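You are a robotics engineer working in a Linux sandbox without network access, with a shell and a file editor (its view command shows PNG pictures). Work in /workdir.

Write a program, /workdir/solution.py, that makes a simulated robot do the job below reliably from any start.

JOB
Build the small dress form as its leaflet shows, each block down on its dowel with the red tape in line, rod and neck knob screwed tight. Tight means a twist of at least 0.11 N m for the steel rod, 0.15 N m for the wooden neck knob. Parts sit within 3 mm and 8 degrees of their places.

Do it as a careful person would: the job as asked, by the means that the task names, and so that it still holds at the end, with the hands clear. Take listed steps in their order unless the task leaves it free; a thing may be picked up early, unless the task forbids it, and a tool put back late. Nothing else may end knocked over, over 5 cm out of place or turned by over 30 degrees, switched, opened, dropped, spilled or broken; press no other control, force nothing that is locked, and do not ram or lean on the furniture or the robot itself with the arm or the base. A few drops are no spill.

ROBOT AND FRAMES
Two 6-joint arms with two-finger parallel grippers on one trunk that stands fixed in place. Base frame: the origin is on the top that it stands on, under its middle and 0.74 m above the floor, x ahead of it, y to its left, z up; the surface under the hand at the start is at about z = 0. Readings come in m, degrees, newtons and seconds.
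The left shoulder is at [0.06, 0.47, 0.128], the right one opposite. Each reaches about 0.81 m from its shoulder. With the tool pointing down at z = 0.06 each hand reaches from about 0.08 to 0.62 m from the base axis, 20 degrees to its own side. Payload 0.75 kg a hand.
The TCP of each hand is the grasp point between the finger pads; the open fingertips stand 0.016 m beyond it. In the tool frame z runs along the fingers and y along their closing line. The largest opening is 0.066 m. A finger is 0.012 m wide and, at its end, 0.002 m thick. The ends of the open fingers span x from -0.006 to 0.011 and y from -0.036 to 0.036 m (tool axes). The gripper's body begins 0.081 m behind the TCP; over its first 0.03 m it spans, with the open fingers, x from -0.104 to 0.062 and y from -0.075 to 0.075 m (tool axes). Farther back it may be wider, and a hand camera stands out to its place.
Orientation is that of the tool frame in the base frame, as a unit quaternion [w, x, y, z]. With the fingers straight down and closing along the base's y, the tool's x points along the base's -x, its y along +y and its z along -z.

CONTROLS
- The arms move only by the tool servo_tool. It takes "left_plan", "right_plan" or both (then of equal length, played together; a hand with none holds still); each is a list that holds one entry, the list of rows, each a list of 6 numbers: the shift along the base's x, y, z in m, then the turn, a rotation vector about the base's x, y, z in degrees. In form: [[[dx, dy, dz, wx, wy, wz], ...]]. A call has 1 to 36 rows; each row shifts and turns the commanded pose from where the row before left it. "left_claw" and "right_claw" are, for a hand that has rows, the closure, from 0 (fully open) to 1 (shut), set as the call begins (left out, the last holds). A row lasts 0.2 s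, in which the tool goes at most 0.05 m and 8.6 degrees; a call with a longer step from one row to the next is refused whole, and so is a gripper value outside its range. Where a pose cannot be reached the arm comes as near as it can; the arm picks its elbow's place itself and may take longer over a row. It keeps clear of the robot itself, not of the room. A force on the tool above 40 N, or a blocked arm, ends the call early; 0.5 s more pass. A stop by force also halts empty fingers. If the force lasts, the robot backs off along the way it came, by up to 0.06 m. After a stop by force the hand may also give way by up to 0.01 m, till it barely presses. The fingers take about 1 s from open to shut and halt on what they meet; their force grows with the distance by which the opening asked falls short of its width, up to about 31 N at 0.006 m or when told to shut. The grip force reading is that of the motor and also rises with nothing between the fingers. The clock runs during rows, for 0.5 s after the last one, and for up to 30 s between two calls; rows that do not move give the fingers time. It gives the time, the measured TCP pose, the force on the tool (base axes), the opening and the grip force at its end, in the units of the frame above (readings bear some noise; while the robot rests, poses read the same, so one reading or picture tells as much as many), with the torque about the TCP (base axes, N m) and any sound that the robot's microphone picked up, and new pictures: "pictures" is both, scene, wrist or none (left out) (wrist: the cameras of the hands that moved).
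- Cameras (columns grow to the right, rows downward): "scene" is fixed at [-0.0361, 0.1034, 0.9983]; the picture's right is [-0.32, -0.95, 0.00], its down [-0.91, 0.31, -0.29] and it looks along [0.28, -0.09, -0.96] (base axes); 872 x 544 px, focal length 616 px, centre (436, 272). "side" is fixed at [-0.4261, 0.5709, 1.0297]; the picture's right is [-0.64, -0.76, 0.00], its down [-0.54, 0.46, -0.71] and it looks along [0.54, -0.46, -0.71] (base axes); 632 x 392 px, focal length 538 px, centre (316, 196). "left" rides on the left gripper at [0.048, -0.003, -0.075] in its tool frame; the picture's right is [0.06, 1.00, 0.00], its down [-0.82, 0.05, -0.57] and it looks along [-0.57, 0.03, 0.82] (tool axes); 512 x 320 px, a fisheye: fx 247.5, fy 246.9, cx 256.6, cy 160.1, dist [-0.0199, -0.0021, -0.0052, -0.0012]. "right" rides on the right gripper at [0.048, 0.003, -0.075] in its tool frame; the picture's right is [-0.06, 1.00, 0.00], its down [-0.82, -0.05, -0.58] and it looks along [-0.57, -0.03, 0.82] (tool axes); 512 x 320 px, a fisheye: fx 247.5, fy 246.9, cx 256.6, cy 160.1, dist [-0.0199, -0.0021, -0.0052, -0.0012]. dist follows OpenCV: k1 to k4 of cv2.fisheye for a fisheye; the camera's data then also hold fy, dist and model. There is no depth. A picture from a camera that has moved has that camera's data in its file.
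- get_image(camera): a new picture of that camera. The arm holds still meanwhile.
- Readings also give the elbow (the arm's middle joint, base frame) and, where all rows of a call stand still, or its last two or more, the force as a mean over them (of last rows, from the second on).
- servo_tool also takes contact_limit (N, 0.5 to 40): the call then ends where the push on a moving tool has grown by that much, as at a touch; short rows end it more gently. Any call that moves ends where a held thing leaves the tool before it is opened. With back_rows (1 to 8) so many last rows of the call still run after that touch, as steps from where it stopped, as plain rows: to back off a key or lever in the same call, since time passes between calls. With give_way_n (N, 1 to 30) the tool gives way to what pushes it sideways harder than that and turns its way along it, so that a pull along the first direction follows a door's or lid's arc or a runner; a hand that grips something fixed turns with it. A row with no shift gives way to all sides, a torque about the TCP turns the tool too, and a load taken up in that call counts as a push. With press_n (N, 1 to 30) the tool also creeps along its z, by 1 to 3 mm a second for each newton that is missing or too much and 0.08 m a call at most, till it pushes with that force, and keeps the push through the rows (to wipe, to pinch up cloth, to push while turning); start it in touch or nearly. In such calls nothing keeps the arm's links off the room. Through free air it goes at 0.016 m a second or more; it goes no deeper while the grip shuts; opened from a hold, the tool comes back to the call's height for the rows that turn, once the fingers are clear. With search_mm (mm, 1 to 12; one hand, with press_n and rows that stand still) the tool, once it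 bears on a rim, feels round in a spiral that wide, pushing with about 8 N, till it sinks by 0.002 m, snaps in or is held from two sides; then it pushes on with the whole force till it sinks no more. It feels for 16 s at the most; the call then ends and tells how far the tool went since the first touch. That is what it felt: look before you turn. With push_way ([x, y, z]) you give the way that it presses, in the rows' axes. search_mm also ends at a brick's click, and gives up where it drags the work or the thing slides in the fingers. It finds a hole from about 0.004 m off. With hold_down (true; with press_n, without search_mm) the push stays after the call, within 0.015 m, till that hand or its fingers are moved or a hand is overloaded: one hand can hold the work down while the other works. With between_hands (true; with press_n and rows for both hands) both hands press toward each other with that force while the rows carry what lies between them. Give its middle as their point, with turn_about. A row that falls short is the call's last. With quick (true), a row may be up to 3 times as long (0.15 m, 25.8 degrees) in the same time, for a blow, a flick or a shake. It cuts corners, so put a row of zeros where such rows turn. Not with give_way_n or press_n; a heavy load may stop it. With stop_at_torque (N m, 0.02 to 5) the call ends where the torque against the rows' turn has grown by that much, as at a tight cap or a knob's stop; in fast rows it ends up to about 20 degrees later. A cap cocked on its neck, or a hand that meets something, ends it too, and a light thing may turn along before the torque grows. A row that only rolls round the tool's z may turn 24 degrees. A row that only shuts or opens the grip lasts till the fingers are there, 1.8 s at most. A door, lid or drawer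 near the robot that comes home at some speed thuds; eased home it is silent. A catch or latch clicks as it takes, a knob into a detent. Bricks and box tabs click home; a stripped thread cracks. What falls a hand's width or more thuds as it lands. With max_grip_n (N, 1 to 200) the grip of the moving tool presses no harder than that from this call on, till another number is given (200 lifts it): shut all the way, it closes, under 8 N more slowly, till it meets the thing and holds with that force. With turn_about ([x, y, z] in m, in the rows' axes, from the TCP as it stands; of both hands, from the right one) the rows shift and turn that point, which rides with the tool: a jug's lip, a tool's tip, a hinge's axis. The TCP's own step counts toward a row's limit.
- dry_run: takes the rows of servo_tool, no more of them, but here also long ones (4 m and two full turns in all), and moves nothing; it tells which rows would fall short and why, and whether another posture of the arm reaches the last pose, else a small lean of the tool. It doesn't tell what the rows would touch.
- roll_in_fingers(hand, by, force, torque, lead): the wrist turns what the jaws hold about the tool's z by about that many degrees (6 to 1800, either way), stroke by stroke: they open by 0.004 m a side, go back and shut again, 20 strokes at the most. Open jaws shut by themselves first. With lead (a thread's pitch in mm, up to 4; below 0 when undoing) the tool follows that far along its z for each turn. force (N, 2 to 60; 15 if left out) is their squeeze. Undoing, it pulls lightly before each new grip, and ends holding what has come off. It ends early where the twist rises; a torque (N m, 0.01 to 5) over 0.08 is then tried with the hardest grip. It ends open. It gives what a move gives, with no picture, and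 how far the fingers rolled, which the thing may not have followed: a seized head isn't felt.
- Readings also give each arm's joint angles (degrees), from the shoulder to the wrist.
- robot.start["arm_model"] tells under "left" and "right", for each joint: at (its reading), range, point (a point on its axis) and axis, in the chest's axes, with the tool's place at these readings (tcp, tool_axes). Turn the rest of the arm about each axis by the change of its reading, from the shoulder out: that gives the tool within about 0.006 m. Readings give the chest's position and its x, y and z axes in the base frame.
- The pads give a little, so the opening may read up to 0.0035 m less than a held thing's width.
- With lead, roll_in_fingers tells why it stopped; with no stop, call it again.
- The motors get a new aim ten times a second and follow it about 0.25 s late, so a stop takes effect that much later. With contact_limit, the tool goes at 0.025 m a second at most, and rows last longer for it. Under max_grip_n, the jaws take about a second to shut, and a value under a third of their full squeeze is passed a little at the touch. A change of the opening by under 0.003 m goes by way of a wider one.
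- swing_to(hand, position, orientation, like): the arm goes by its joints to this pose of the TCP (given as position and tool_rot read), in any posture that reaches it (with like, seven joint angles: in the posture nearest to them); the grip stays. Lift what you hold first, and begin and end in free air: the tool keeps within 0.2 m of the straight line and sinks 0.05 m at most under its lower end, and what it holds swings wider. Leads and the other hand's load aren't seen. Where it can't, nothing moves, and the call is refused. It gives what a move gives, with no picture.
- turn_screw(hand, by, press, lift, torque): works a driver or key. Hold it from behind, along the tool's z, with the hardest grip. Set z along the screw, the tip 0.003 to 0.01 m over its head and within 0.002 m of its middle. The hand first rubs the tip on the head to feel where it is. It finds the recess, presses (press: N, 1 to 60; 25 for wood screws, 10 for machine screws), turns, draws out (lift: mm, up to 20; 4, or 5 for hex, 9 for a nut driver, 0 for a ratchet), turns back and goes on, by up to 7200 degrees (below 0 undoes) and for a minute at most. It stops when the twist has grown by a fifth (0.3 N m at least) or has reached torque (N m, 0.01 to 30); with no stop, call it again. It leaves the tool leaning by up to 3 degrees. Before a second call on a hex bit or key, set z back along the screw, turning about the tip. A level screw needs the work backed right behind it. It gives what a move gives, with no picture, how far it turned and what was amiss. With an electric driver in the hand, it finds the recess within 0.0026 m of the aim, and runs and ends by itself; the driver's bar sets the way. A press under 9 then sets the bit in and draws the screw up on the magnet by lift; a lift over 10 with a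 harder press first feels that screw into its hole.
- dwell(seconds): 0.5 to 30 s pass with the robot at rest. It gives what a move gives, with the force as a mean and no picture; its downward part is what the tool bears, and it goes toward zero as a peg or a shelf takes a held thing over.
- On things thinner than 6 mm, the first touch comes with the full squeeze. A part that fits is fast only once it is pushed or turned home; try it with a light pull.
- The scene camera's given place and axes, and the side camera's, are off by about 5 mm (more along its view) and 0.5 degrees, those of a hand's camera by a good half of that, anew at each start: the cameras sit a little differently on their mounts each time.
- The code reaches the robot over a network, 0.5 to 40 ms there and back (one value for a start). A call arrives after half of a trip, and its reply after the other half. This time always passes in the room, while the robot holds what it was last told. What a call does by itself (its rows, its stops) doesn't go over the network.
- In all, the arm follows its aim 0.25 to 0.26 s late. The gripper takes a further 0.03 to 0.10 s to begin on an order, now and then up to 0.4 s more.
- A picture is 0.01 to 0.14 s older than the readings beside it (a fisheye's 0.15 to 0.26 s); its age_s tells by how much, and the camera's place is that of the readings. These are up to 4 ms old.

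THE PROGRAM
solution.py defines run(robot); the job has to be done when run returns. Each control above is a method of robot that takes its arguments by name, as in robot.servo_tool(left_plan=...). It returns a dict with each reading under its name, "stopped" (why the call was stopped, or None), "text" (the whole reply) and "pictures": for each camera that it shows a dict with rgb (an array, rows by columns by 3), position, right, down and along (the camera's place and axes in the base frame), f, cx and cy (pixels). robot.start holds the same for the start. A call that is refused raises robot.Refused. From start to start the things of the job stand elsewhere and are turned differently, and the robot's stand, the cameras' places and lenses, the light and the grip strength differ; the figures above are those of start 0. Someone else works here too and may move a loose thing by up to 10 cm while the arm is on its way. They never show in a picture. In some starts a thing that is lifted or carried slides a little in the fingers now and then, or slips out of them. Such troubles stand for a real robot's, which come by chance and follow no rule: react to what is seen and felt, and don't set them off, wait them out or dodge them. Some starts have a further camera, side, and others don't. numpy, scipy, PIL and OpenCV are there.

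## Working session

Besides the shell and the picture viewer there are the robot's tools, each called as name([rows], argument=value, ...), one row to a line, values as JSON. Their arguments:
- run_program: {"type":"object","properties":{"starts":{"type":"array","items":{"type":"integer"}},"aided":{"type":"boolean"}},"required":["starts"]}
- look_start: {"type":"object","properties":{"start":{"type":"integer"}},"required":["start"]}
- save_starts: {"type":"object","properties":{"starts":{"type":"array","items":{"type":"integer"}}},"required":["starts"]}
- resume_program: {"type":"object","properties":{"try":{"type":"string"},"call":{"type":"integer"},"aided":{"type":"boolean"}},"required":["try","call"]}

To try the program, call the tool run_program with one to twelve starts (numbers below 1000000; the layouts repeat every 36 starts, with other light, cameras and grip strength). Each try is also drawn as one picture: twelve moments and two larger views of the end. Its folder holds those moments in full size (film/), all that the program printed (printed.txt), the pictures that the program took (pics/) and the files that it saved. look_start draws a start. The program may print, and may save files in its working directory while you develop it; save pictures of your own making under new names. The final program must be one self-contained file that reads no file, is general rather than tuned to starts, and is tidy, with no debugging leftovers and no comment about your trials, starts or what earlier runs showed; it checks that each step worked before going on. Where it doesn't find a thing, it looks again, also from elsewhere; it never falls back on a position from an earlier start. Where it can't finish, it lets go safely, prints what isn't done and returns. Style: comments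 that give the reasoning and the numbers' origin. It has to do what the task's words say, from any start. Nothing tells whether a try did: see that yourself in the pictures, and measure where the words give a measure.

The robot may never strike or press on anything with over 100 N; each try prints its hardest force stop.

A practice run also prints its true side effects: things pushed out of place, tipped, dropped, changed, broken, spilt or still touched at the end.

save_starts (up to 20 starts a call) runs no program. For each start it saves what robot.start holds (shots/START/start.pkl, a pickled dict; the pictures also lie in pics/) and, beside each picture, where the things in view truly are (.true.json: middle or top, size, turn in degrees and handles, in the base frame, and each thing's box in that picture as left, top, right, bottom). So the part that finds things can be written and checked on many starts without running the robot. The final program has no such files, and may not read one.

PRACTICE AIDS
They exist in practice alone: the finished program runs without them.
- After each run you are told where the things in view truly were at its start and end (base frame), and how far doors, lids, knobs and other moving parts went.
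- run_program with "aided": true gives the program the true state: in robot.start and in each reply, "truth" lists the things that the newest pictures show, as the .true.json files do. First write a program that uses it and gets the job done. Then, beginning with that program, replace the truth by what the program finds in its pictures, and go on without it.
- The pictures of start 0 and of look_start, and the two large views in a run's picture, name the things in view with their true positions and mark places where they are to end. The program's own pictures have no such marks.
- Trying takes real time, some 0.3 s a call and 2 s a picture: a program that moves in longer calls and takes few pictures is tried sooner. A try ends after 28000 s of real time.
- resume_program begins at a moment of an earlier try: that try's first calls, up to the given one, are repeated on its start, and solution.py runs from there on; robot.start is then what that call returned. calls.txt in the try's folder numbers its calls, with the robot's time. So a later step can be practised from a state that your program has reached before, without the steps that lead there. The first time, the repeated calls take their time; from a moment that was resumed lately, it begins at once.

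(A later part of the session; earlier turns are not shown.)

```bash
cd /workdir && cat src/e_sight.py src/e_spot.py
```

```text
# ---------------------------------------------------------------- fitting a part to pictures

FINEST = 1600  # pixels a metre; closer pictures are read in strides, as the shapes are no truer than that


def sharpness(view, point):
    return view.camera.focal[0] / length(view.eye - point)


def in_sight(view, shape, pose, points, others):
    """Which of a part's points are in the picture and not behind itself, the others or an arm."""
    places = carry(pose, points)
    toward, seen = unit(view.eye - places), view.shows(places)
    steps = np.array([0.002, 0.005, 0.009, 0.014, 0.02, 0.028, 0.04])[:, None]
    seen &= ~shape.contains(points[:, None] + steps * (toward @ pose[:3, :3])[:, None]).any(1)
    for other in others:
        nearest = ((other.middle - places) * toward).sum(1)
        if length(places + nearest.clip(0)[:, None] * toward - other.middle).min(initial=1) < 0.07:
            along = np.maximum(nearest[:, None] + np.linspace(-0.045, 0.045, 10), 0.003)
            probes = carry(inverse(other.pose), places[:, None] + along[..., None] * toward[:, None])
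            seen &= ~other.shape.contains(probes).any(1)
    return seen


def picked(view, pixels):
    flat = pixels.reshape(len(pixels), -1, 2).astype(np.float32)
    colours = cv2.remap(view.rgb, flat, None, cv2.INTER_LINEAR, borderMode=cv2.BORDER_REPLICATE)
    return colours.reshape(pixels.shape[:-1] + (3,)).astype(np.float32)


def edge_evidence(view, shape, pose, others, reach):
    """Looks across each edge that should show, `reach` pixels to either side.

    Gives for each edge: its weight, its shift (pixels) per shift and turn of the part about its
    middle and, step by step, the strength (0 to 1) and exact offset of a colour change there."""
    toward = carry(inverse(pose), view.eye[None]) - shape.edges[:, 0]
    facing = (shape.edges[:, 2:] @ toward[..., None])[..., 0] > 0
    edges = shape.edges[np.where(shape.drawn, facing.any(1), facing[:, 0] != facing[:, 1])]
    edges = edges[in_sight(view, shape, pose, edges[:, 0], others)]
    if not len(edges):
        return None
    places, span = carry(pose, edges[:, 0]), edges[:, 1] @ pose[:3, :3].T
    pixels = view.pixels(places + 1e-4 * np.eye(4, 3)[:, None])
    stride = max(1, sharpness(view, places.mean(0)) / FINEST)
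    pixels, slopes = pixels[3], (pixels[:3] - pixels[3]) / 1e-4 / stride
    along = np.einsum('ink,ni->nk', slopes, span)
    size = length(along)
    across = unit(along)[:, ::-1] * [1, -1]
    push = np.einsum('ink,nk->ni', slopes, across)
    lever = np.c_[push, np.radians(np.cross(places - (pose @ shift(z=shape.height / 2))[:3, 3], push))]
    offsets = np.arange(-reach - 2, reach + 3)
    lanes = unit(along)[:, None] * (np.clip(size, 2, 8)[:, None] * np.linspace(-0.4, 0.4, 4))[..., None]
    colours = picked(view, pixels[:, None, None] + stride * ((offsets[:, None] * across[:, None])[:, :, None] + lanes[:, None]))
    # Hue counts more than brightness, which shadows and the weave change as well.
    colours = colours @ np.float32([[0.33, 1.6, 0.8], [0.33, -1.6, 0.8], [0.33, 0, -1.6]])
    mean = colours.mean(2)
    change = length(mean[:, 2:] - mean[:, :-2])
    before, here, after = change[:, :-2], change[:, 1:-1], change[:, 2:]
    askew = length(colours[:, 2:-2, 3] - colours[:, 2:-2, 0]) * 2.5 / np.clip(size, 2, 8)[:, None]
    strength = here ** 2 / (here ** 2 + 4 * askew ** 2 + (5 + 0.06 * mean[:, 2:-2, 0]) ** 2)
    strength *= (here > before) & (here >= after)
    exact = offsets[2:-2] + np.clip(0.5 * (after - before) / (2 * here - before - after + 1e-6), -1, 1)
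    return np.minimum(size, 6) / 6, lever, strength, exact


def searched(weight, lever, strength, doubt):
    """The step that lays the most edges on colour changes. The best of many random steps are varied
    again and again, by ever less, while the changes are blurred ever less."""
    dice, reach, steps = np.random.default_rng(0), strength.shape[1] // 2, np.zeros((20, 6))
    for blur in np.geomspace(max(1, reach / 8), 1, 5):
        pull = np.pad(cv2.GaussianBlur(strength, (0, 1), blur) * 2.5 * blur, ((0, 0), (1, 1))).clip(0, 1)
        stiffness = np.diag(doubt ** -2) + steps.any() * (lever.T * weight) @ lever / blur ** 2
        scatter = np.linalg.inv(np.linalg.cholesky(stiffness))
        steps = (steps + dice.normal(size=(12, 20, 6)) @ scatter * np.linspace(0, 1.2, 12)[:, None, None]).reshape(-1, 6)
        columns = np.clip(steps @ lever.T + reach + 1.5, 0, 2 * reach + 2).astype(int)
        merit = pull[np.arange(len(weight)), columns] @ weight - 0.002 * length(steps / doubt) ** 2
        steps = steps[np.argsort(-merit)[:20]]
    return steps[0]


def fit(shape, pose, views, doubt, others=(), rounds=4):
    """Lays the part's edges over those in the pictures. Returns the pose and the share that match.

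    doubt is how far off the given pose may be: shifts and turns about the part's middle, in the
    base's axes. The first round searches that range at random; the later ones only refine."""
    lift = shift(z=shape.height / 2)
    given = middle = pose @ lift
    doubt = np.maximum(doubt, 1e-6)
    for k in range(rounds):
        sharpest = min(FINEST, max((sharpness(view, middle[:3, 3]) for view in views), default=0))
        reach = 5 if k else int(np.clip(4 + 2.5 * doubt[:3].max() * sharpest, 6, 40))
        found = [edge_evidence(view, shape, middle @ inverse(lift), others, reach) for view in views]
        if not any(found):
            return pose, 0.0
        weight, lever, strength, exact = (np.concatenate(c) for c in zip(*filter(None, found)))
        rows = np.arange(len(weight))
        step = np.zeros(6) if k else searched(weight / weight.sum(), lever, strength, doubt)
        for blur in (1.5, 1.2, 1.0, 1.0):
            match = strength * np.exp(-0.5 * ((exact - (lever @ step)[:, None]) / blur) ** 2)
            best = match.argmax(1)
            trusted = lever.T * weight * match[rows, best] / 0.5 ** 2
            step = np.linalg.solve(trusted @ lever + np.diag(doubt ** -2),
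                                   trusted @ exact[rows, best] - between(given, middle) / doubt ** 2)
        middle = nudge(middle, step)
    if not shape.is_block:  # a turn about its own axis does not show, so none is reported
        middle = middle @ turn(Z, -between(given, middle)[3:] @ middle[:3, Z])
    return middle @ inverse(lift), match[rows, best] @ weight / (weight.sum() + 2)


def agreed_pose(shape, pose, views, exact, others):
    """Fits the part to each picture by itself and weighs the results. A picture tells the turn about
    its line of sight well and, if it is among the `exact` ones, the shift across it; the rest poorly.

    Returns the pose and the number of exact pictures that show the part."""
    spot = shift(z=min(0.015, shape.height / 2))  # the lower end is what has to meet the form
    for doubt in ([0.003] * 3 + [4] * 3, [0.002] * 3 + [2] * 3):
        place = pose @ spot
        weights, steps, count = [np.diag([0.004 ** -2] * 3 + [4 ** -2] * 3)], [np.zeros(6)], 0
        for view in views:
            found, score = fit(shape, pose, [view], doubt, others)
            if score > POOR_FIT:
                sight, pixel = unit(place[:3, 3] - view.eye), 1 / sharpness(view, place[:3, 3])
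                along, across = np.outer(sight, sight), np.eye(3) - np.outer(sight, sight)
                aside = np.hypot(pixel / 2, 0.0004) if view in exact else 0.003
                weights.append(score * block_diag(across / aside ** 2 + along / 0.005 ** 2,
                                                  (along + across / 9) / (1 + (pixel / 0.001) ** 2)))
                steps.append(between(place, found @ spot))
                count += view in exact
        weights, steps, belief = np.array(weights), np.array(steps), np.ones(len(steps))
        for _ in range(5):
            step = np.linalg.solve(np.einsum('n,nij->ij', belief, weights),
                                   np.einsum('n,nij,nj->i', belief, weights, steps))
            belief = 1 / (1 + np.einsum('ni,nij,nj->n', steps - step, weights, steps - step) / 9)
        pose = nudge(place, step) @ inverse(spot)
    return pose, count
# ------------------------------------------------------------------- finding the loose parts

CELL = 0.003
TABLE_GRID = np.stack(np.meshgrid(np.arange(-0.06, 0.6, CELL), np.arange(-0.6, 0.6, CELL), 0.0,
                                  indexing='ij'), -1)[:, :, 0]
BOARD_SIZES, BOARD_HEIGHT = ((0.24, 0.24), (0.2, 0.16)), 0.012
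SINK = 0.002  # table and boards are modelled this much lower, so that the fingertips may come close
TABLE = Solid(shift(z=-0.5 - SINK), (4, 4, 1))
LEAFLET_LEAN = 30
# The share of edges that match is mostly 0.5 to 0.85 for the right part, under 0.45 for a wrong
# one, and under 0.25 where there is none.
SURE_FIT, FAIR_FIT, POOR_FIT = 0.5, 0.4, 0.33
UPTURNED = 0.08  # the lead it takes to believe that a part is upside down, which is rare
# Tints (see below) against the table top's, and how far they scatter.
MATERIALS = {'linen': (0.13, -0.21, -0.5), 'walnut': (0.32, -0.25, -1.1),
             'black': (0.04, 0.01, -1.0), 'brass': (0.33, -1.0, -0.9)}
SCATTER = np.array([0.15, 0.25, 0.7])


def tints(rgb):
    """Logarithms of red over green, blue over green and brightness: exposure and cast only add to them."""
    return np.log(rgb + np.float32(8)) @ np.float32([[1, 0, 1 / 3], [-1, -1, 1 / 3], [0, 1, 1 / 3]])


def table_tint(view):
    """The tint of the pale grey table in this view, or None if it shows too little of it."""
    points = TABLE_GRID[40:130:3, 70:330:3].reshape(-1, 3)
    seen = tints(picked(view, view.pixels(points)))[view.shows(points)]
    seen = seen[(length(seen[:, :2]) < 0.25) & (seen[:, 2] > 4.4)]
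    return np.median(seen, 0) if len(seen) > 30 else None


def worth(view, points):
    """How well the view shows these points from above, 0 to 1."""
    toward = view.eye - points
    return view.shows(points) * np.clip(view.camera.focal[0] * toward[..., Z] / length(toward) ** 2 / 700, 0, 1)


def top_view(views, z):
    """The tints in the plane at that height, as the median of the views. What lies in it is sharp."""
    points = TABLE_GRID + (0, 0, z)
    weights, seen = [], []
    for view in views:
        table = table_tint(view)
        if table is not None:
            burnt_out = table[2] > 5.53
            weights.append(np.float32(worth(view, points) * (0.3 if burnt_out else 1)))
            seen.append(tints(picked(view, view.pixels(points))) - table)
    if not seen:
        raise Trouble('no picture shows the table')
    share = weights = np.array(weights)
    seen = np.array(seen)
    for _ in range(4):
        median = np.einsum('vij,vijc->ijc', share, seen) / (share.sum(0)[..., None] + 1e-6)
        share = weights / (0.1 + length(seen - median))
    return median


def blurred(plane, width):
    return cv2.GaussianBlur(np.float32(plane), (0, 0), width / CELL)


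def peaks(plane, spacing, count):
    """The cells of the highest peaks."""
    size = 2 * int(spacing / CELL) + 1
    cells = np.argwhere((plane >= cv2.dilate(plane, np.ones((size, size)))) & (plane > 0))
    return [tuple(cell) for cell in sorted(cells, key=lambda cell: -plane[tuple(cell)])[:count]]


def find_boards(plane, area):
    """The poses at which the boards' rectangles cover the most tan and the least of anything else."""
    tan, boards = np.float32(area * np.clip((plane[..., 0] - plane[..., 1]) / 0.5, 0, 1) - 0.5), []
    reach = np.stack(np.meshgrid(*[np.arange(-55, 56) * CELL] * 2, 0.0, indexing='ij'), -1)[:, :, 0]
    for size in BOARD_SIZES:
        options = []
        for yaw in range(-20, 21, 2):
            cover = cv2.filter2D(tan, -1, np.float32(Solid(turn(Z, yaw), size + (1,)).distance(reach) < 0))
            options.append((cover.max(), yaw, *TABLE_GRID.reshape(-1, 3)[cover.argmax(), :2]))
        _, yaw, x, y = max(options)
        boards.append(Solid(shift(x, y, -SINK) @ turn(Z, yaw), size + (2 * BOARD_HEIGHT,)))
        tan[boards[-1].distance(TABLE_GRID) < 0.05] = -0.5
    return boards


def find_leaflet(features):
    """The x of the leaflet's lower edge: its print gives the most features that share a leaning plane."""
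    x, _, z = features[(features[:, X] > 0.25) & (np.abs(features[:, Z] - 0.14) < 0.12)].T
    feet = x - np.tan(np.radians(LEAFLET_LEAN)) * z
    if len(feet) < 20:
        raise Trouble('the leaflet is not in the pictures')
    near = np.abs(feet - feet[:, None]) < 0.01
    return np.median(feet[near[near.sum(1).argmax()]])


def find_clothes(plane, boards):
    """The heaps of clothes: wide patches of strong colour off the boards."""
    coloured = (length(plane[..., :2]) > 0.45) & (beside(TABLE_GRID, boards) > 0.01)
    return [Solid(shift(*TABLE_GRID[cell]), (0.18, 0.18, 0.12), 0.09)
            for cell in peaks(blurred(coloured, 0.04) - 0.55, 0.08, 4)]


def beside(points, solids):
    return np.min([solid.distance(points) for solid in solids], 0)


def resembles(seen, material):
    return np.exp(-0.5 * length((seen - MATERIALS[material]) / SCATTER) ** 2)


def leads(views, area, boards):
    """Places that may be parts: dark spots of a bore's size and, for each material, blobs of its
    colour that stand out from their ground."""
    levels = np.arange(BOARD_HEIGHT, 0.061, 0.008)
    planes = [top_view(views, z) for z in levels]
    dark = np.array([blurred(plane[..., 2], 0.007) - blurred(plane[..., 2], 0.0025) for plane in planes])
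    bores = [TABLE_GRID[cell] + (0, 0, levels[dark[:, cell[0], cell[1]].argmax()])
             for cell in peaks((dark.max(0) - 0.1) * area, 0.02, 12)]
    inside, odd = beside(TABLE_GRID, boards), []
    for ground in (inside < 0, inside > 0):
        usual = np.median(planes[0][ground & area if (ground & area).any() else area], 0)
        plain = ground & (length(planes[0] - usual) < 0.25)
        usual = ((blurred(planes[0] * plain[..., None], 0.04) + 0.01 * usual)
                 / (blurred(plain, 0.04)[..., None] + 0.01))
        odd.append(length((planes[0] - usual) * (2, 2, 1)))
    odd = np.where(np.abs(inside) < 0.005, np.min(odd, 0), np.where(inside < 0, *odd)).clip(0, 0.6) * area
    blobs = {}
    for material in MATERIALS:
        like = blurred(odd * resembles(planes[0], material), 0.03 if material == 'black' else 0.008)
        blobs[material] = [TABLE_GRID[cell] + (0, 0, BOARD_HEIGHT * (inside[cell] < 0))
                           for cell in peaks(like - 0.05, 0.02, 14)]
    return bores, blobs


def likeness(shape, pose, views, others):
    """How much the part's sides have their material's colour in the pictures, 0 to 1."""
    seen = []
    for view in views:
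        spots, table = shape.spots, table_tint(view)
        spots = spots[(unit(carry(inverse(pose), view.eye[None]) - spots[:, 0]) * spots[:, 1]).sum(1) > 0.3, 0]
        spots = spots[in_sight(view, shape, pose, spots, others)]
        if len(spots) and table is not None:
            seen.append(tints(picked(view, view.pixels(carry(pose, spots)))) - table)
    return resembles(np.median(np.vstack(seen), 0), shape.material) if seen else 0.5


def tape_vote(shape, pose, view, others):
    """Above 0 if the picture shows a red stripe down the block's front, below 0 if it squarely shows
    plain linen, whose redness varies by less than 0.05."""
    lines = np.array([shape.meridian(np.linspace(0, 0.85 * shape.height, 6), x) for x in np.arange(-7, 8) / 1000])
    middles, normals = lines[7, :, 0], lines[7, :, 2]
    facing = (unit(carry(inverse(pose), view.eye[None]) - middles) * normals).sum(1)
    red = tints(picked(view, view.pixels(carry(pose, lines[:, :, 0]))))[..., 0]
    votes = np.clip(red.max(0) - np.median(red, 0) - 0.05, -0.03 * (facing > 0.45), 0.1)
    return votes @ ((facing > 0.15) & in_sight(view, shape, pose, middles, others))


def likeliest(shape, poses, groups, others, lead=0):
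    """Of poses that look much alike, the one that best fits the groups of views and shows its tape.
    The first has that lead in each group.

    Returns its number and, as fitted to the last group, the pose and its score."""
    fits = [[fit(shape, pose, views, [0.002] * 3 + [4] * 3, others, 3) for views in groups] for pose in poses]
    merits = [sum(score - UPTURNED * (lean_of(pose) > 135) + 0.3 * sum(tape_vote(shape, pose, v, others) for v in views)
                  for (pose, score), views in zip(found, groups)) for found in fits]
    merits[0] += lead * len(groups)
    return np.argmax(merits), *fits[np.argmax(merits)][-1]


def best_views(views, point, count):
    around = point + 0.02 * np.r_[np.eye(3), -np.eye(3)]
    ranked = sorted(((worth(view, around).mean(), view) for view in views), key=lambda pair: -pair[0])
    return [view for value, view in ranked[:count] if value > 0]


def contest(guesses, views, others, spread, ground=None):
    """Fits the guessed (part, pose) pairs in rounds, each with fewer of them and more views.

    Returns (score, part, pose) for those that last to the end. The wrong colour costs up to 0.15,
    and so does each 5 mm by which the part would float over the ground or be sunk in it."""
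    def judged(part, pose):
        pose, score = fit(part.shape, pose, views[:count], doubt, others, rounds)
        if ground:
            score -= 30 * max(0, abs(beside(carry(pose, part.shape.edges[:, 0]), ground).min()) - 0.005)
        return score - UPTURNED * (lean_of(pose) > 135), part, pose

    for count, doubt, rounds, kept in ((4, [spread] * 3 + [12, 12, 18], 1, 0.3),
                                       (6, [0.003] * 3 + [10] * 3, 2, 0.4), (9, [0.002] * 3 + [6] * 3, 3, 1)):
        results = sorted((judged(*guess) for guess in guesses), key=lambda result: -result[0])
        guesses = [result[1:] for result in results[:max(3, int(kept * len(results)))]]
    return [(score - 0.15 * (1 - likeness(part.shape, pose, views, others)), part, pose)
            for score, part, pose in results]


def resting_poses(shape, place):
    """The ways in which the part can rest with its wide end at this place: standing, lying, upturned."""
    yaws = turn(Z, np.arange(0, 360, 10 if shape.is_long else 45))
    level = yaws if shape.is_block else yaws[:1]
    lying, tipped = (shift(z=shape.depth) @ yaws @ turn(X, lean) @ shift(z=-min(shape.height / 2, shape.depth))
                     for lean in (90, 120))
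    poses = [level] if shape.material == 'black' else [level, lying]
    if shape.rings[-1, 1] > BORE:
        poses.append(shift(z=shape.height) @ level @ turn(X, 180))
    elif shape.material == 'walnut':  # the knob also rests on its rim and its head
        poses.append(shift(z=-0.005) @ tipped)
    if shape.is_block:
        poses.append(lying @ turn(Z, 180))
    return shift(*place) @ np.concatenate(poses)


def find_parts(parts, views, area, boards):
    """Gives a pose to those of the parts that have none and are in the pictures."""
    def known():
        return [part for part in parts if part.pose is not None]

    def taken(point, margin):
        return any(beside(point, part.solids()) < margin for part in known())

    def accept(least):
        for score, part, pose in sorted(results, key=lambda result: -result[0]):
            middle = (pose @ shift(z=part.shape.height / 2))[:3, 3]
            if score > least and part.pose is None and not taken(middle, 0.004):
                if part.shape.is_block:  # its outline is much the same from the front and the back
                    pose = likeliest(part.shape, pose @ turn(Z, [0, 180]), [best_views(views, middle, 12)], known())[1]
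                part.pose = pose

    bores, blobs = leads(views, area, boards)
    results = []
    for bore in bores:
        guesses = [(part, shift(*bore) @ turn(Z, yaw) @ shift(z=-part.shape.height))
                   for part in parts[2:-1] if part.pose is None and -0.012 < bore[Z] - part.shape.height < 0.024
                   for yaw in range(0, 360, 60 if part.shape.is_block else 360)]
        if not taken(bore, 0.004):
            results += contest(guesses, best_views(views, bore, 9), known(), 0.003, boards + [TABLE])
    accept(SURE_FIT)
    for material, places in blobs.items():
        for place in places:
            guesses = [(part, pose) for part in parts if part.pose is None and part.shape.material == material
                       for pose in resting_poses(part.shape, place)]
            if not taken(place + (0, 0, 0.01), 0.004):
                results += contest(guesses, best_views(views, place, 9), known(), 0.005, boards + [TABLE])
                accept(SURE_FIT)
    accept(POOR_FIT)
```

```bash
cd /workdir && cat src/f_plan.py; cat tools/ph.py tools/dev.py tools/lg.sh tools/ed.py
```

```text
# --------------------------------------------------------------------------- planning grasps

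FINGERTIP = 0.016  # beyond the TCP
BACK_OFF, LIFT = 0.06, 0.025
# With less tilt than this the rod, rising through a held part, would meet the hand's bracket.
THREADING_TILT = 55
ROD_BALANCE = 0.092  # the height of its centre of mass, the only place to hold it by when it is not upright


def grasps(part):
    """Tool poses in the part's axes. The fingers close across the bore (on a block, across its depth,
    as it is too long for them), and the hand comes from above or from any tilt down to below."""
    tilts = np.array([0, 20, 38, THREADING_TILT, 70, 90, 110, 135, 158])
    tilts = np.r_[tilts, -tilts[1:], 180]
    sides = (0, 180) if part.shape.is_block else (0,)
    heights = np.where(part.shape.is_long & (np.abs(tilts) > 45), ROD_BALANCE, part.grip)
    # The fingertips go past the gripped spot, but stay off the table whether the part stands or lies.
    beyond = np.minimum(min(0.009, 0.6 * part.grip), part.width * np.where(tilts == 0, 1, 0.55))
    # The pads' middle is beside the tool's axis, but what is to be screwed has to be on it.
    aside = np.where(tilts == 0, 0, -0.002)
    return np.concatenate([shift(z=heights) @ pointing(side, tilts) @ shift(aside, 0, beyond - FINGERTIP)
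                           for side in sides])


def makeshift_grasps(part, dice, count=4000):
    """Random grasps, also askew and shallow ones, and if the part lies, from end to end as well.

    Returns them and the width of the part in each."""
    shape = part.shape
    endwise = dice.random(count) < 0.5 * (abs(lean_of(part.pose) - 90) < 30 and shape.material == 'linen')
    height = ROD_BALANCE if shape.is_long else part.grip
    spins = 180 * dice.integers(2, size=count) + dice.uniform(-1, 1, count) * (10 if shape.is_block else 90)
    tools = (shift(z=np.where(endwise, shape.height / 2, height)) @ turn(Z, spins) @ turn(X, 90 * endwise)
             @ turn(Y, dice.uniform(0, 360, count)) @ turn(X, dice.uniform(-12, 12, count)))
    beyond = dice.uniform(0.002, 0.008, count) - endwise * (BORE + 0.008)  # short of the bore
    return tools @ shift(-0.002, 0, beyond - FINGERTIP), np.where(endwise, shape.height, part.width)


def tilt_of(tool):
    return np.degrees(np.arctan2(tool[..., Z, X], tool[..., Z, Z])) % 360 - 180


def opening_for(part):
    return min(FULL_OPENING, max(part.width + 0.02, 0.044))


def back_off_for(tool):
    """The open fingers pass the rod with room to spare, and the arm has no height to spare over it."""
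    return np.where((tool[..., Z, 3] > 0.2) & (lean_of(tool) > 135), 0, BACK_OFF)


def guises(shape, pose):
    """The poses that look the same as this one (or as each of these), as far as they can be gripped."""
    if shape.is_block:
        spins = [0]
    elif np.all(np.abs(lean_of(pose) - 90) < 45):
        spins = np.degrees(np.arctan2(pose[..., Z, Y], pose[..., Z, X]))[..., None] + [0, 180]
    else:
        spins = np.arange(0, 360, 15)
    return pose[..., None, :, :] @ turn(Z, spins)


def strain(arm, tools, opening, solids):
    """For each short path of tool poses: 0 with 12 degrees and 14 mm to spare, up to 2 with none."""
    angles = arm.angles_for(tools)
    ease = joint_room(angles).min(-1) / 12
    ease[~(np.abs(np.diff(angles, axis=-2)).max((-1, -2), initial=0) < 60)] = -1
    able = ease > 0
    spare = gap(arm.balls(angles[able], opening, laden=False), solids).min(-1)
    ease[able] = np.minimum(ease[able], (spare - 0.002) / 0.012)
    return np.where(ease > 0, 2 * (1 - ease.clip(0, 1)) ** 2 + 0.05 / (1 + ease.clip(0)), np.inf)


def in_and_up(tools):
    back = back_off_for(tools)
    return np.stack([tools @ shift(z=-back), tools @ shift(z=-back / 3), tools, shift(z=LIFT) @ tools], -3)


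def handling_strain(arms, part, poses, solids, holds=None):
    """The strain of picking the part up or putting it down, by place, arm, grasp and guise."""
    paths = in_and_up(guises(part.shape, poses)[:, None] @ (grasps(part) if holds is None else holds)[:, None])
    return np.stack([strain(arm, paths, opening_for(part), solids) for arm in arms], 1)


def fitting_strain(arms, part, path, solids, screwed):
    """The strain of taking the part along its last path, by arm, grasp and guise."""
    tilt = tilt_of(grasps(part))
    suited = np.abs(tilt) < 1 if screwed else np.abs(tilt - 75) < 75 - THREADING_TILT + 1
    tools = np.swapaxes(guises(part.shape, path), 0, 1) @ grasps(part)[suited, None, None]
    result = np.full((len(arms), len(tilt), tools.shape[1]), np.inf)
    for k, arm in enumerate(arms):
        result[k, suited] = strain(arm, tools, part.width + 0.012, solids)
        if screwed:  # the wrist should have most of its turn before it
            result[k, suited] += np.nan_to_num(arm.angles_for(tools)[..., 0, 5] + 140).clip(0) / 60
    return result


def plan_transfer(arms, part, here, last, places, solids):
    """The first of the easiest chain of carries from the strains `here` to the strains `last`.

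    Returns the arm, the grasp, the part's pose to apply it to, and either the pose in which to put
    the part down for another grasp or else None and the guise for the last path. With no chain, None."""
    onward, stops = last.min(-1), []
    if (here.min(-1) + onward).min() > 1.2:
        yaws = turn(Z, np.arange(0, 360, 30 if part.shape.is_block else 360))
        batches = [(places[:, None] @ yaws).reshape(-1, 4, 4)]
        if lean_of(part.pose) > 45 and not part.shape.is_block:
            lying = shift(z=part.shape.depth) @ turn(Z, np.arange(0, 360, 30)) @ turn(X, 90) @ shift(z=-part.grip)
            batches.append((places[:, None] @ lying).reshape(-1, 4, 4))
        stops = [stop for poses in batches for stop in zip(poses, handling_strain(arms, part, poses, solids))]
    by_stop = np.array([strains.min(-1) for _, strains in stops]).reshape((-1,) + onward.shape)
    via = by_stop + np.inf
    for _ in range(3):
        rest = np.minimum(onward, via.min(0, initial=np.inf))
        via = by_stop + 1 + (by_stop + rest).min((1, 2), keepdims=True)
    total = here.min(-1) + np.concatenate([via, [onward]])
    stop, arm, grasp = np.unravel_index(total.argmin(), total.shape)
    if np.isinf(total.min()):
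        return None
    take = arms[arm], grasps(part)[grasp], guises(part.shape, part.pose)[here[arm, grasp].argmin()]
    if stop == len(stops):
        return *take, None, last[arm, grasp].argmin()
    pose, strains = stops[stop]
    return *take, guises(part.shape, pose)[strains[arm, grasp].argmin()], None
import sys,pickle,glob; sys.path.insert(0,'/workdir/tools')
from dev import *
for f in sorted(glob.glob('/workdir/src/*.py')): exec(compile(open(f).read(),f,'exec'))
from mont import montage
np.set_printoptions(suppress=True,linewidth=200,precision=1)
MM=np.array([1e3,1e3,1e3,1,1,1])
FOOT,ROD,RISER,KNOB,NECK='dress form foot','steel rod','turned wooden riser','wooden neck knob','neck piece'
LONG={'foot':FOOT,'rod':ROD,'riser':RISER,'neck knob':KNOB}
def true_pose(part,T):
    t=T.get(LONG.get(part.name,part.name))
    return None if t is None else shift(*t['centre'])@turn(Z,t['yaw'])@shift(z=-t['size'][2]/2)
def screens(arms,cam):
    b=np.vstack([a.balls(laden=False) for a in arms])
    if cam.arm: b=b[length(b[:,:3]-(cam.arm.tool@cam.mount)[:3,3])>b[:,3]+.012]
    return b
def overlay(view,shape,pose,others=(),size=240,margin=1.25,flip=True,extra=()):
    toward = carry(inverse(pose), view.eye[None]) - shape.edges[:, 0]
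    facing = (shape.edges[:, 2:] @ toward[..., None])[..., 0] > 0
    e = shape.edges[np.where(shape.drawn, facing.any(1), facing[:, 0] != facing[:, 1])]
    ok=in_sight(view, shape, pose, e[:, 0], others)
    p=view.pixels(carry(pose,e[:,0]));q=np.clip(p[e[:,0,2]<.06],0,view.camera.size);c=(q.max(0)+q.min(0))/2;r=max((q.max(0)-q.min(0)).max()/2*margin,10);s=size/2/r*(-1 if flip and view.camera.arm else 1)
    M=np.array([[s,0,size/2-s*c[0]],[0,s,size/2-s*c[1]]])
    im=cv2.warpAffine(np.uint8(255*(view.rgb[...,::-1]/255)**.75),M,(size,size),flags=cv2.INTER_CUBIC)
    for x in (p[ok]-c)*s+size/2: cv2.circle(im,tuple(np.int32(x*16).tolist()),10,(255,0,255),-1,cv2.LINE_AA,4)
    for o in extra:
        f=(o.shape.edges[:,2:]@(carry(inverse(o.pose),view.eye[None])-o.shape.edges[:,0])[...,None])[...,0]>0
        e=o.shape.edges[np.where(o.shape.drawn,f.any(1),f[:,0]!=f[:,1])]
        for x in np.clip((view.pixels(carry(o.pose,e[:,0]))-c)*s+size/2,-9,9e3): cv2.circle(im,tuple(np.int32(x*16).tolist()),8,(0,255,0),-1,cv2.LINE_AA,4)
    return im
def old_views(n):
    s0=pickle.load(open(f'/workdir/shots/{n}/start.pkl','rb'))
    class RB: start=s0
    A={h:Arm(RB,h) for h in('left','right')};cams={h:a.camera for h,a in A.items()};cams['scene']=Camera('scene',s0['pictures']['scene'])
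    off,mounts,P,jit=pickle.load(open(f'/workdir/runs/006_start{n}/cal.pkl','rb'))
    for h in A: A[h].offsets=off[h]
    for c in cams: cams[c].mount_error=between(cams[c].given_mount,mounts[c])
    L=pickle.load(open(f'/workdir/runs/006_start{n}/log.pkl','rb'))[:73]
    if n==0: L+=[d for d in pickle.load(open('/workdir/runs/005_start0/log.pkl','rb')) if d['cam'] in A]
    V=[]
    for d,j in zip(L,jit):
        for a in A.values(): a.read(d)
        c=cams[d['cam']];v=View(c,d['pictures'][d['cam']]['rgb'],screens(A.values(),c));v.jitter=j;v.place();v.truth={t['name']:t for t in d.get('truth',[])};V.append(v)
    return A,V
def replay(run,upto=10**6):
    """Views of a logged run, calibrated on its first 25."""
    run=glob.glob('/workdir/runs/'+run)[0];C=load(run)
    class RB: start=unpack(C[0][2])
    B=Bench(RB);cams={a.hand:a.camera for a in B.arms};cams['scene']=B.scene;V=[];T={}
    for n,(name,k,r) in enumerate(C[:upto]):
        T={**T,**{t['name']:t for t in r.get('truth',[])}}
        if 'left_position' in r:
            for a in B.arms: a.read(r)
        if name=='get_image' and k['camera'] in cams:
            c=cams[k['camera']];v=View(c,unpack(r)['pictures'][c.name]['rgb'],screens(B.arms,c));v.n=n;v.truth=T;v.state={a.hand:(a.motors,a.opening) for a in B.arms};V.append(v)
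    un=[a.offsets for a in B.arms]+[c.mount_error for c in cams.values()]+[v.jitter for v in V[:25]]
    if os.path.exists(run+'/cal2.pkl'):
        val,B.points=pickle.load(open(run+'/cal2.pkl','rb'))
        for u,x in zip(un,val): u[:]=x
    else: B.points=calibrate(V[:25]);pickle.dump((un,B.points),open(run+'/cal2.pkl','wb'))
    for v in V:
        v.place();v.corners=None
        for a in B.arms: a.motors,a.opening=v.state[a.hand]
        v.screens=screens(B.arms,v.camera)
    return B,V

def _snap(s,part,pose,views):
    if not hasattr(s.robot,'n'): return
    ims=[overlay(v,part.shape,pose,s.known(part),size=300,margin=1.5,extra=s.known(part)[:2]) for v in views[:5]]
    cv2.imwrite(f'snap{s.robot.n:04d}_{part.name[:6].replace(" ","_")}.jpg',np.hstack(ims))
def _versus(s,part,pose):
    t=getattr(s.robot,'T',{});a,f=t.get(LONG.get(part.name,part.name)),t.get(FOOT)
    if not a or not f or s.parts[0].pose is None: return ''
    d=((pose@shift(z=part.shape.top/2))[:3,3]-s.parts[0].pose[:3,3]-np.subtract(a['centre'],f['centre'])-[0,0,.017])*1e3
    return f"vs truth {d} yaw {wrapped(yaw_of(pose)-a['yaw'])*part.shape.is_block:.0f} tilt {lean_of(pose):.0f}/{a['tilt']}"
def _tell(s,arm,text,part=None):
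    r=s.robot.last;part=part or arm.held;o=''
    if 'truth' in s.robot.start and TELL:
        s.robot.get_image(camera=arm.other.hand if abs(arm.other.angles-PARKED).max()>10 else arm.hand);T=s.robot.T;a,f=T[LONG.get(part.name,part.name)],T[FOOT]
        o=f"true {np.subtract(a['centre'],f['centre'])[:2]*1e3} z {a['foot_top_z'][0]} yaw {a['yaw']} tilt {a['tilt']} rod {T[ROD]['yaw']} foot {f['yaw']} {f['tilt']}"
    print('     ',text,(arm.tool[:3,3]-s.parts[0].pose[:3,3])*1e3,'q6',arm.angles[5].round(),r[arm.hand+'_contact_force'],r[arm.hand+'_moment'],arm.opening,o)
def _yaws(s,yaw):
    T=getattr(s.robot,'T',{});return [round(wrapped(T[p.name]['yaw']-yaw)) for p in s.mounted if p.shape.is_block and p.name in T]
Bench.true_yaws=_yaws
TELL=True
Bench.snap,Bench.versus,Bench.tell=_snap,_versus,_tell
def save(B,tag):
    rb=B.robot
    for x in(B,*B.arms): x.robot=None
    pickle.dump((vars(B),rb.T),open(f'state{rb.n}.pkl','wb'))
    for x in(B,*B.arms): x.robot=rb
    print(f'== {tag} call {rb.n} sim {rb.t:.0f} real {time.time()-rb.t0:.0f} cpu {time.process_time():.0f} rss {__import__("resource").getrusage(0).ru_maxrss>>10}')
def restore(rb,run,n):
    B=Build(rb);d,rb.T=pickle.load(open(glob.glob(f'/workdir/runs/{run}/state{n}.pkl')[0],'rb'));rb.n=n
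    for p,q in zip(B.parts,d['parts']): p.pose=q.pose
    B.mounted={p:d['mounted'][q] for p,q in zip(B.parts,d['parts']) if q in d['mounted']}
    for k in('yaw','turned','arms','scene','boards','fixtures','area'): setattr(B,k,d[k])
    for a in B.arms: a.robot=rb
    return B
"""Dev wrapper: watchdog + a log of every call."""
import os,sys,pickle,threading,time,cv2
def watchdog(sec):
    def die():
        print('WATCHDOG');sys.stdout.flush();os._exit(1)
    t=threading.Timer(sec,die);t.daemon=True;t.start()
def notes(r): return [l for l in r['text'].split('\n') if not l.startswith(('t:','left_','right_','chest','left joints','right joints','truth','taken','stops so far'))]
def pack(r):
    r={k:v for k,v in r.items() if k not in('scene','side','left','right')}
    if r.get('pictures'): r['pictures']={c:{**p,'rgb':cv2.imencode('.png',p['rgb'],[cv2.IMWRITE_PNG_COMPRESSION,1])[1]} for c,p in r['pictures'].items()}
    return r
def unpack(r):
    r=dict(r)
    if r.get('pictures'): r['pictures']={c:{**p,'rgb':cv2.imdecode(p['rgb'],1)} for c,p in r['pictures'].items()}
    return r
def load(run):
    out=[]
    with open(run+'/calls.pkl','rb') as f:
        for _ in range(100000):
            try: out.append(pickle.load(f))
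            except Exception: break
    return out
class Logged:
    def __init__(s,robot,limit):
        watchdog(limit); s.real=sys.stdout; sys.stdout=open('out.txt','w',buffering=1)
        s.robot=robot;s.start=robot.start;s.Refused=robot.Refused;s.f=open('calls.pkl','wb');s.n=0;s.last=robot.start;s.T={};s.t0=time.time();s.t=0
        pickle.dump(('start',{},pack(robot.start)),s.f)
    def __getattr__(s,name):
        def call(**k):
            r=getattr(s.robot,name)(**k);s.n+=1;s.last=r if 'left_position' in r else s.last;s.T.update({t['name']:t for t in r.get('truth',[])});s.t=r.get('t',s.t)
            pickle.dump((name,k,pack(r)),s.f);s.f.flush()
            if r['stopped'] or notes(r): print(f'   [{s.n}] {name}:',r['stopped'],notes(r))
            return r
        return call
    def true(s,name):
        for t in s.last.get('truth',[]):
            if t['name']==name: return t
#!/bin/bash
# lg.sh run from to : compact log
sed -n "/$2/,/$3/p" /workdir/runs/$1/out.txt | grep -v settle | sed 's/  */ /g; s/\[ /[/g; s/np.float64//; s/ q6.* true/ true/' | awk '/register/{r=r " " substr($2,1,1) $3;next}{print substr($0,1,175) r; r=""}'
def sub(p,*prs):
    p='/workdir/'+p;s=open(p).read()
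    for a,b in zip(prs[::2],prs[1::2]):
        assert a in s,a
        s=s.replace(a,b)
    open(p,'w').write(s)
def span(p,a,b,new):
    p='/workdir/'+p;s=open(p).read();i=s.index(a);j=s.index(b,i) if b else len(s)
    open(p,'w').write(s[:i]+new+s[j:])
```

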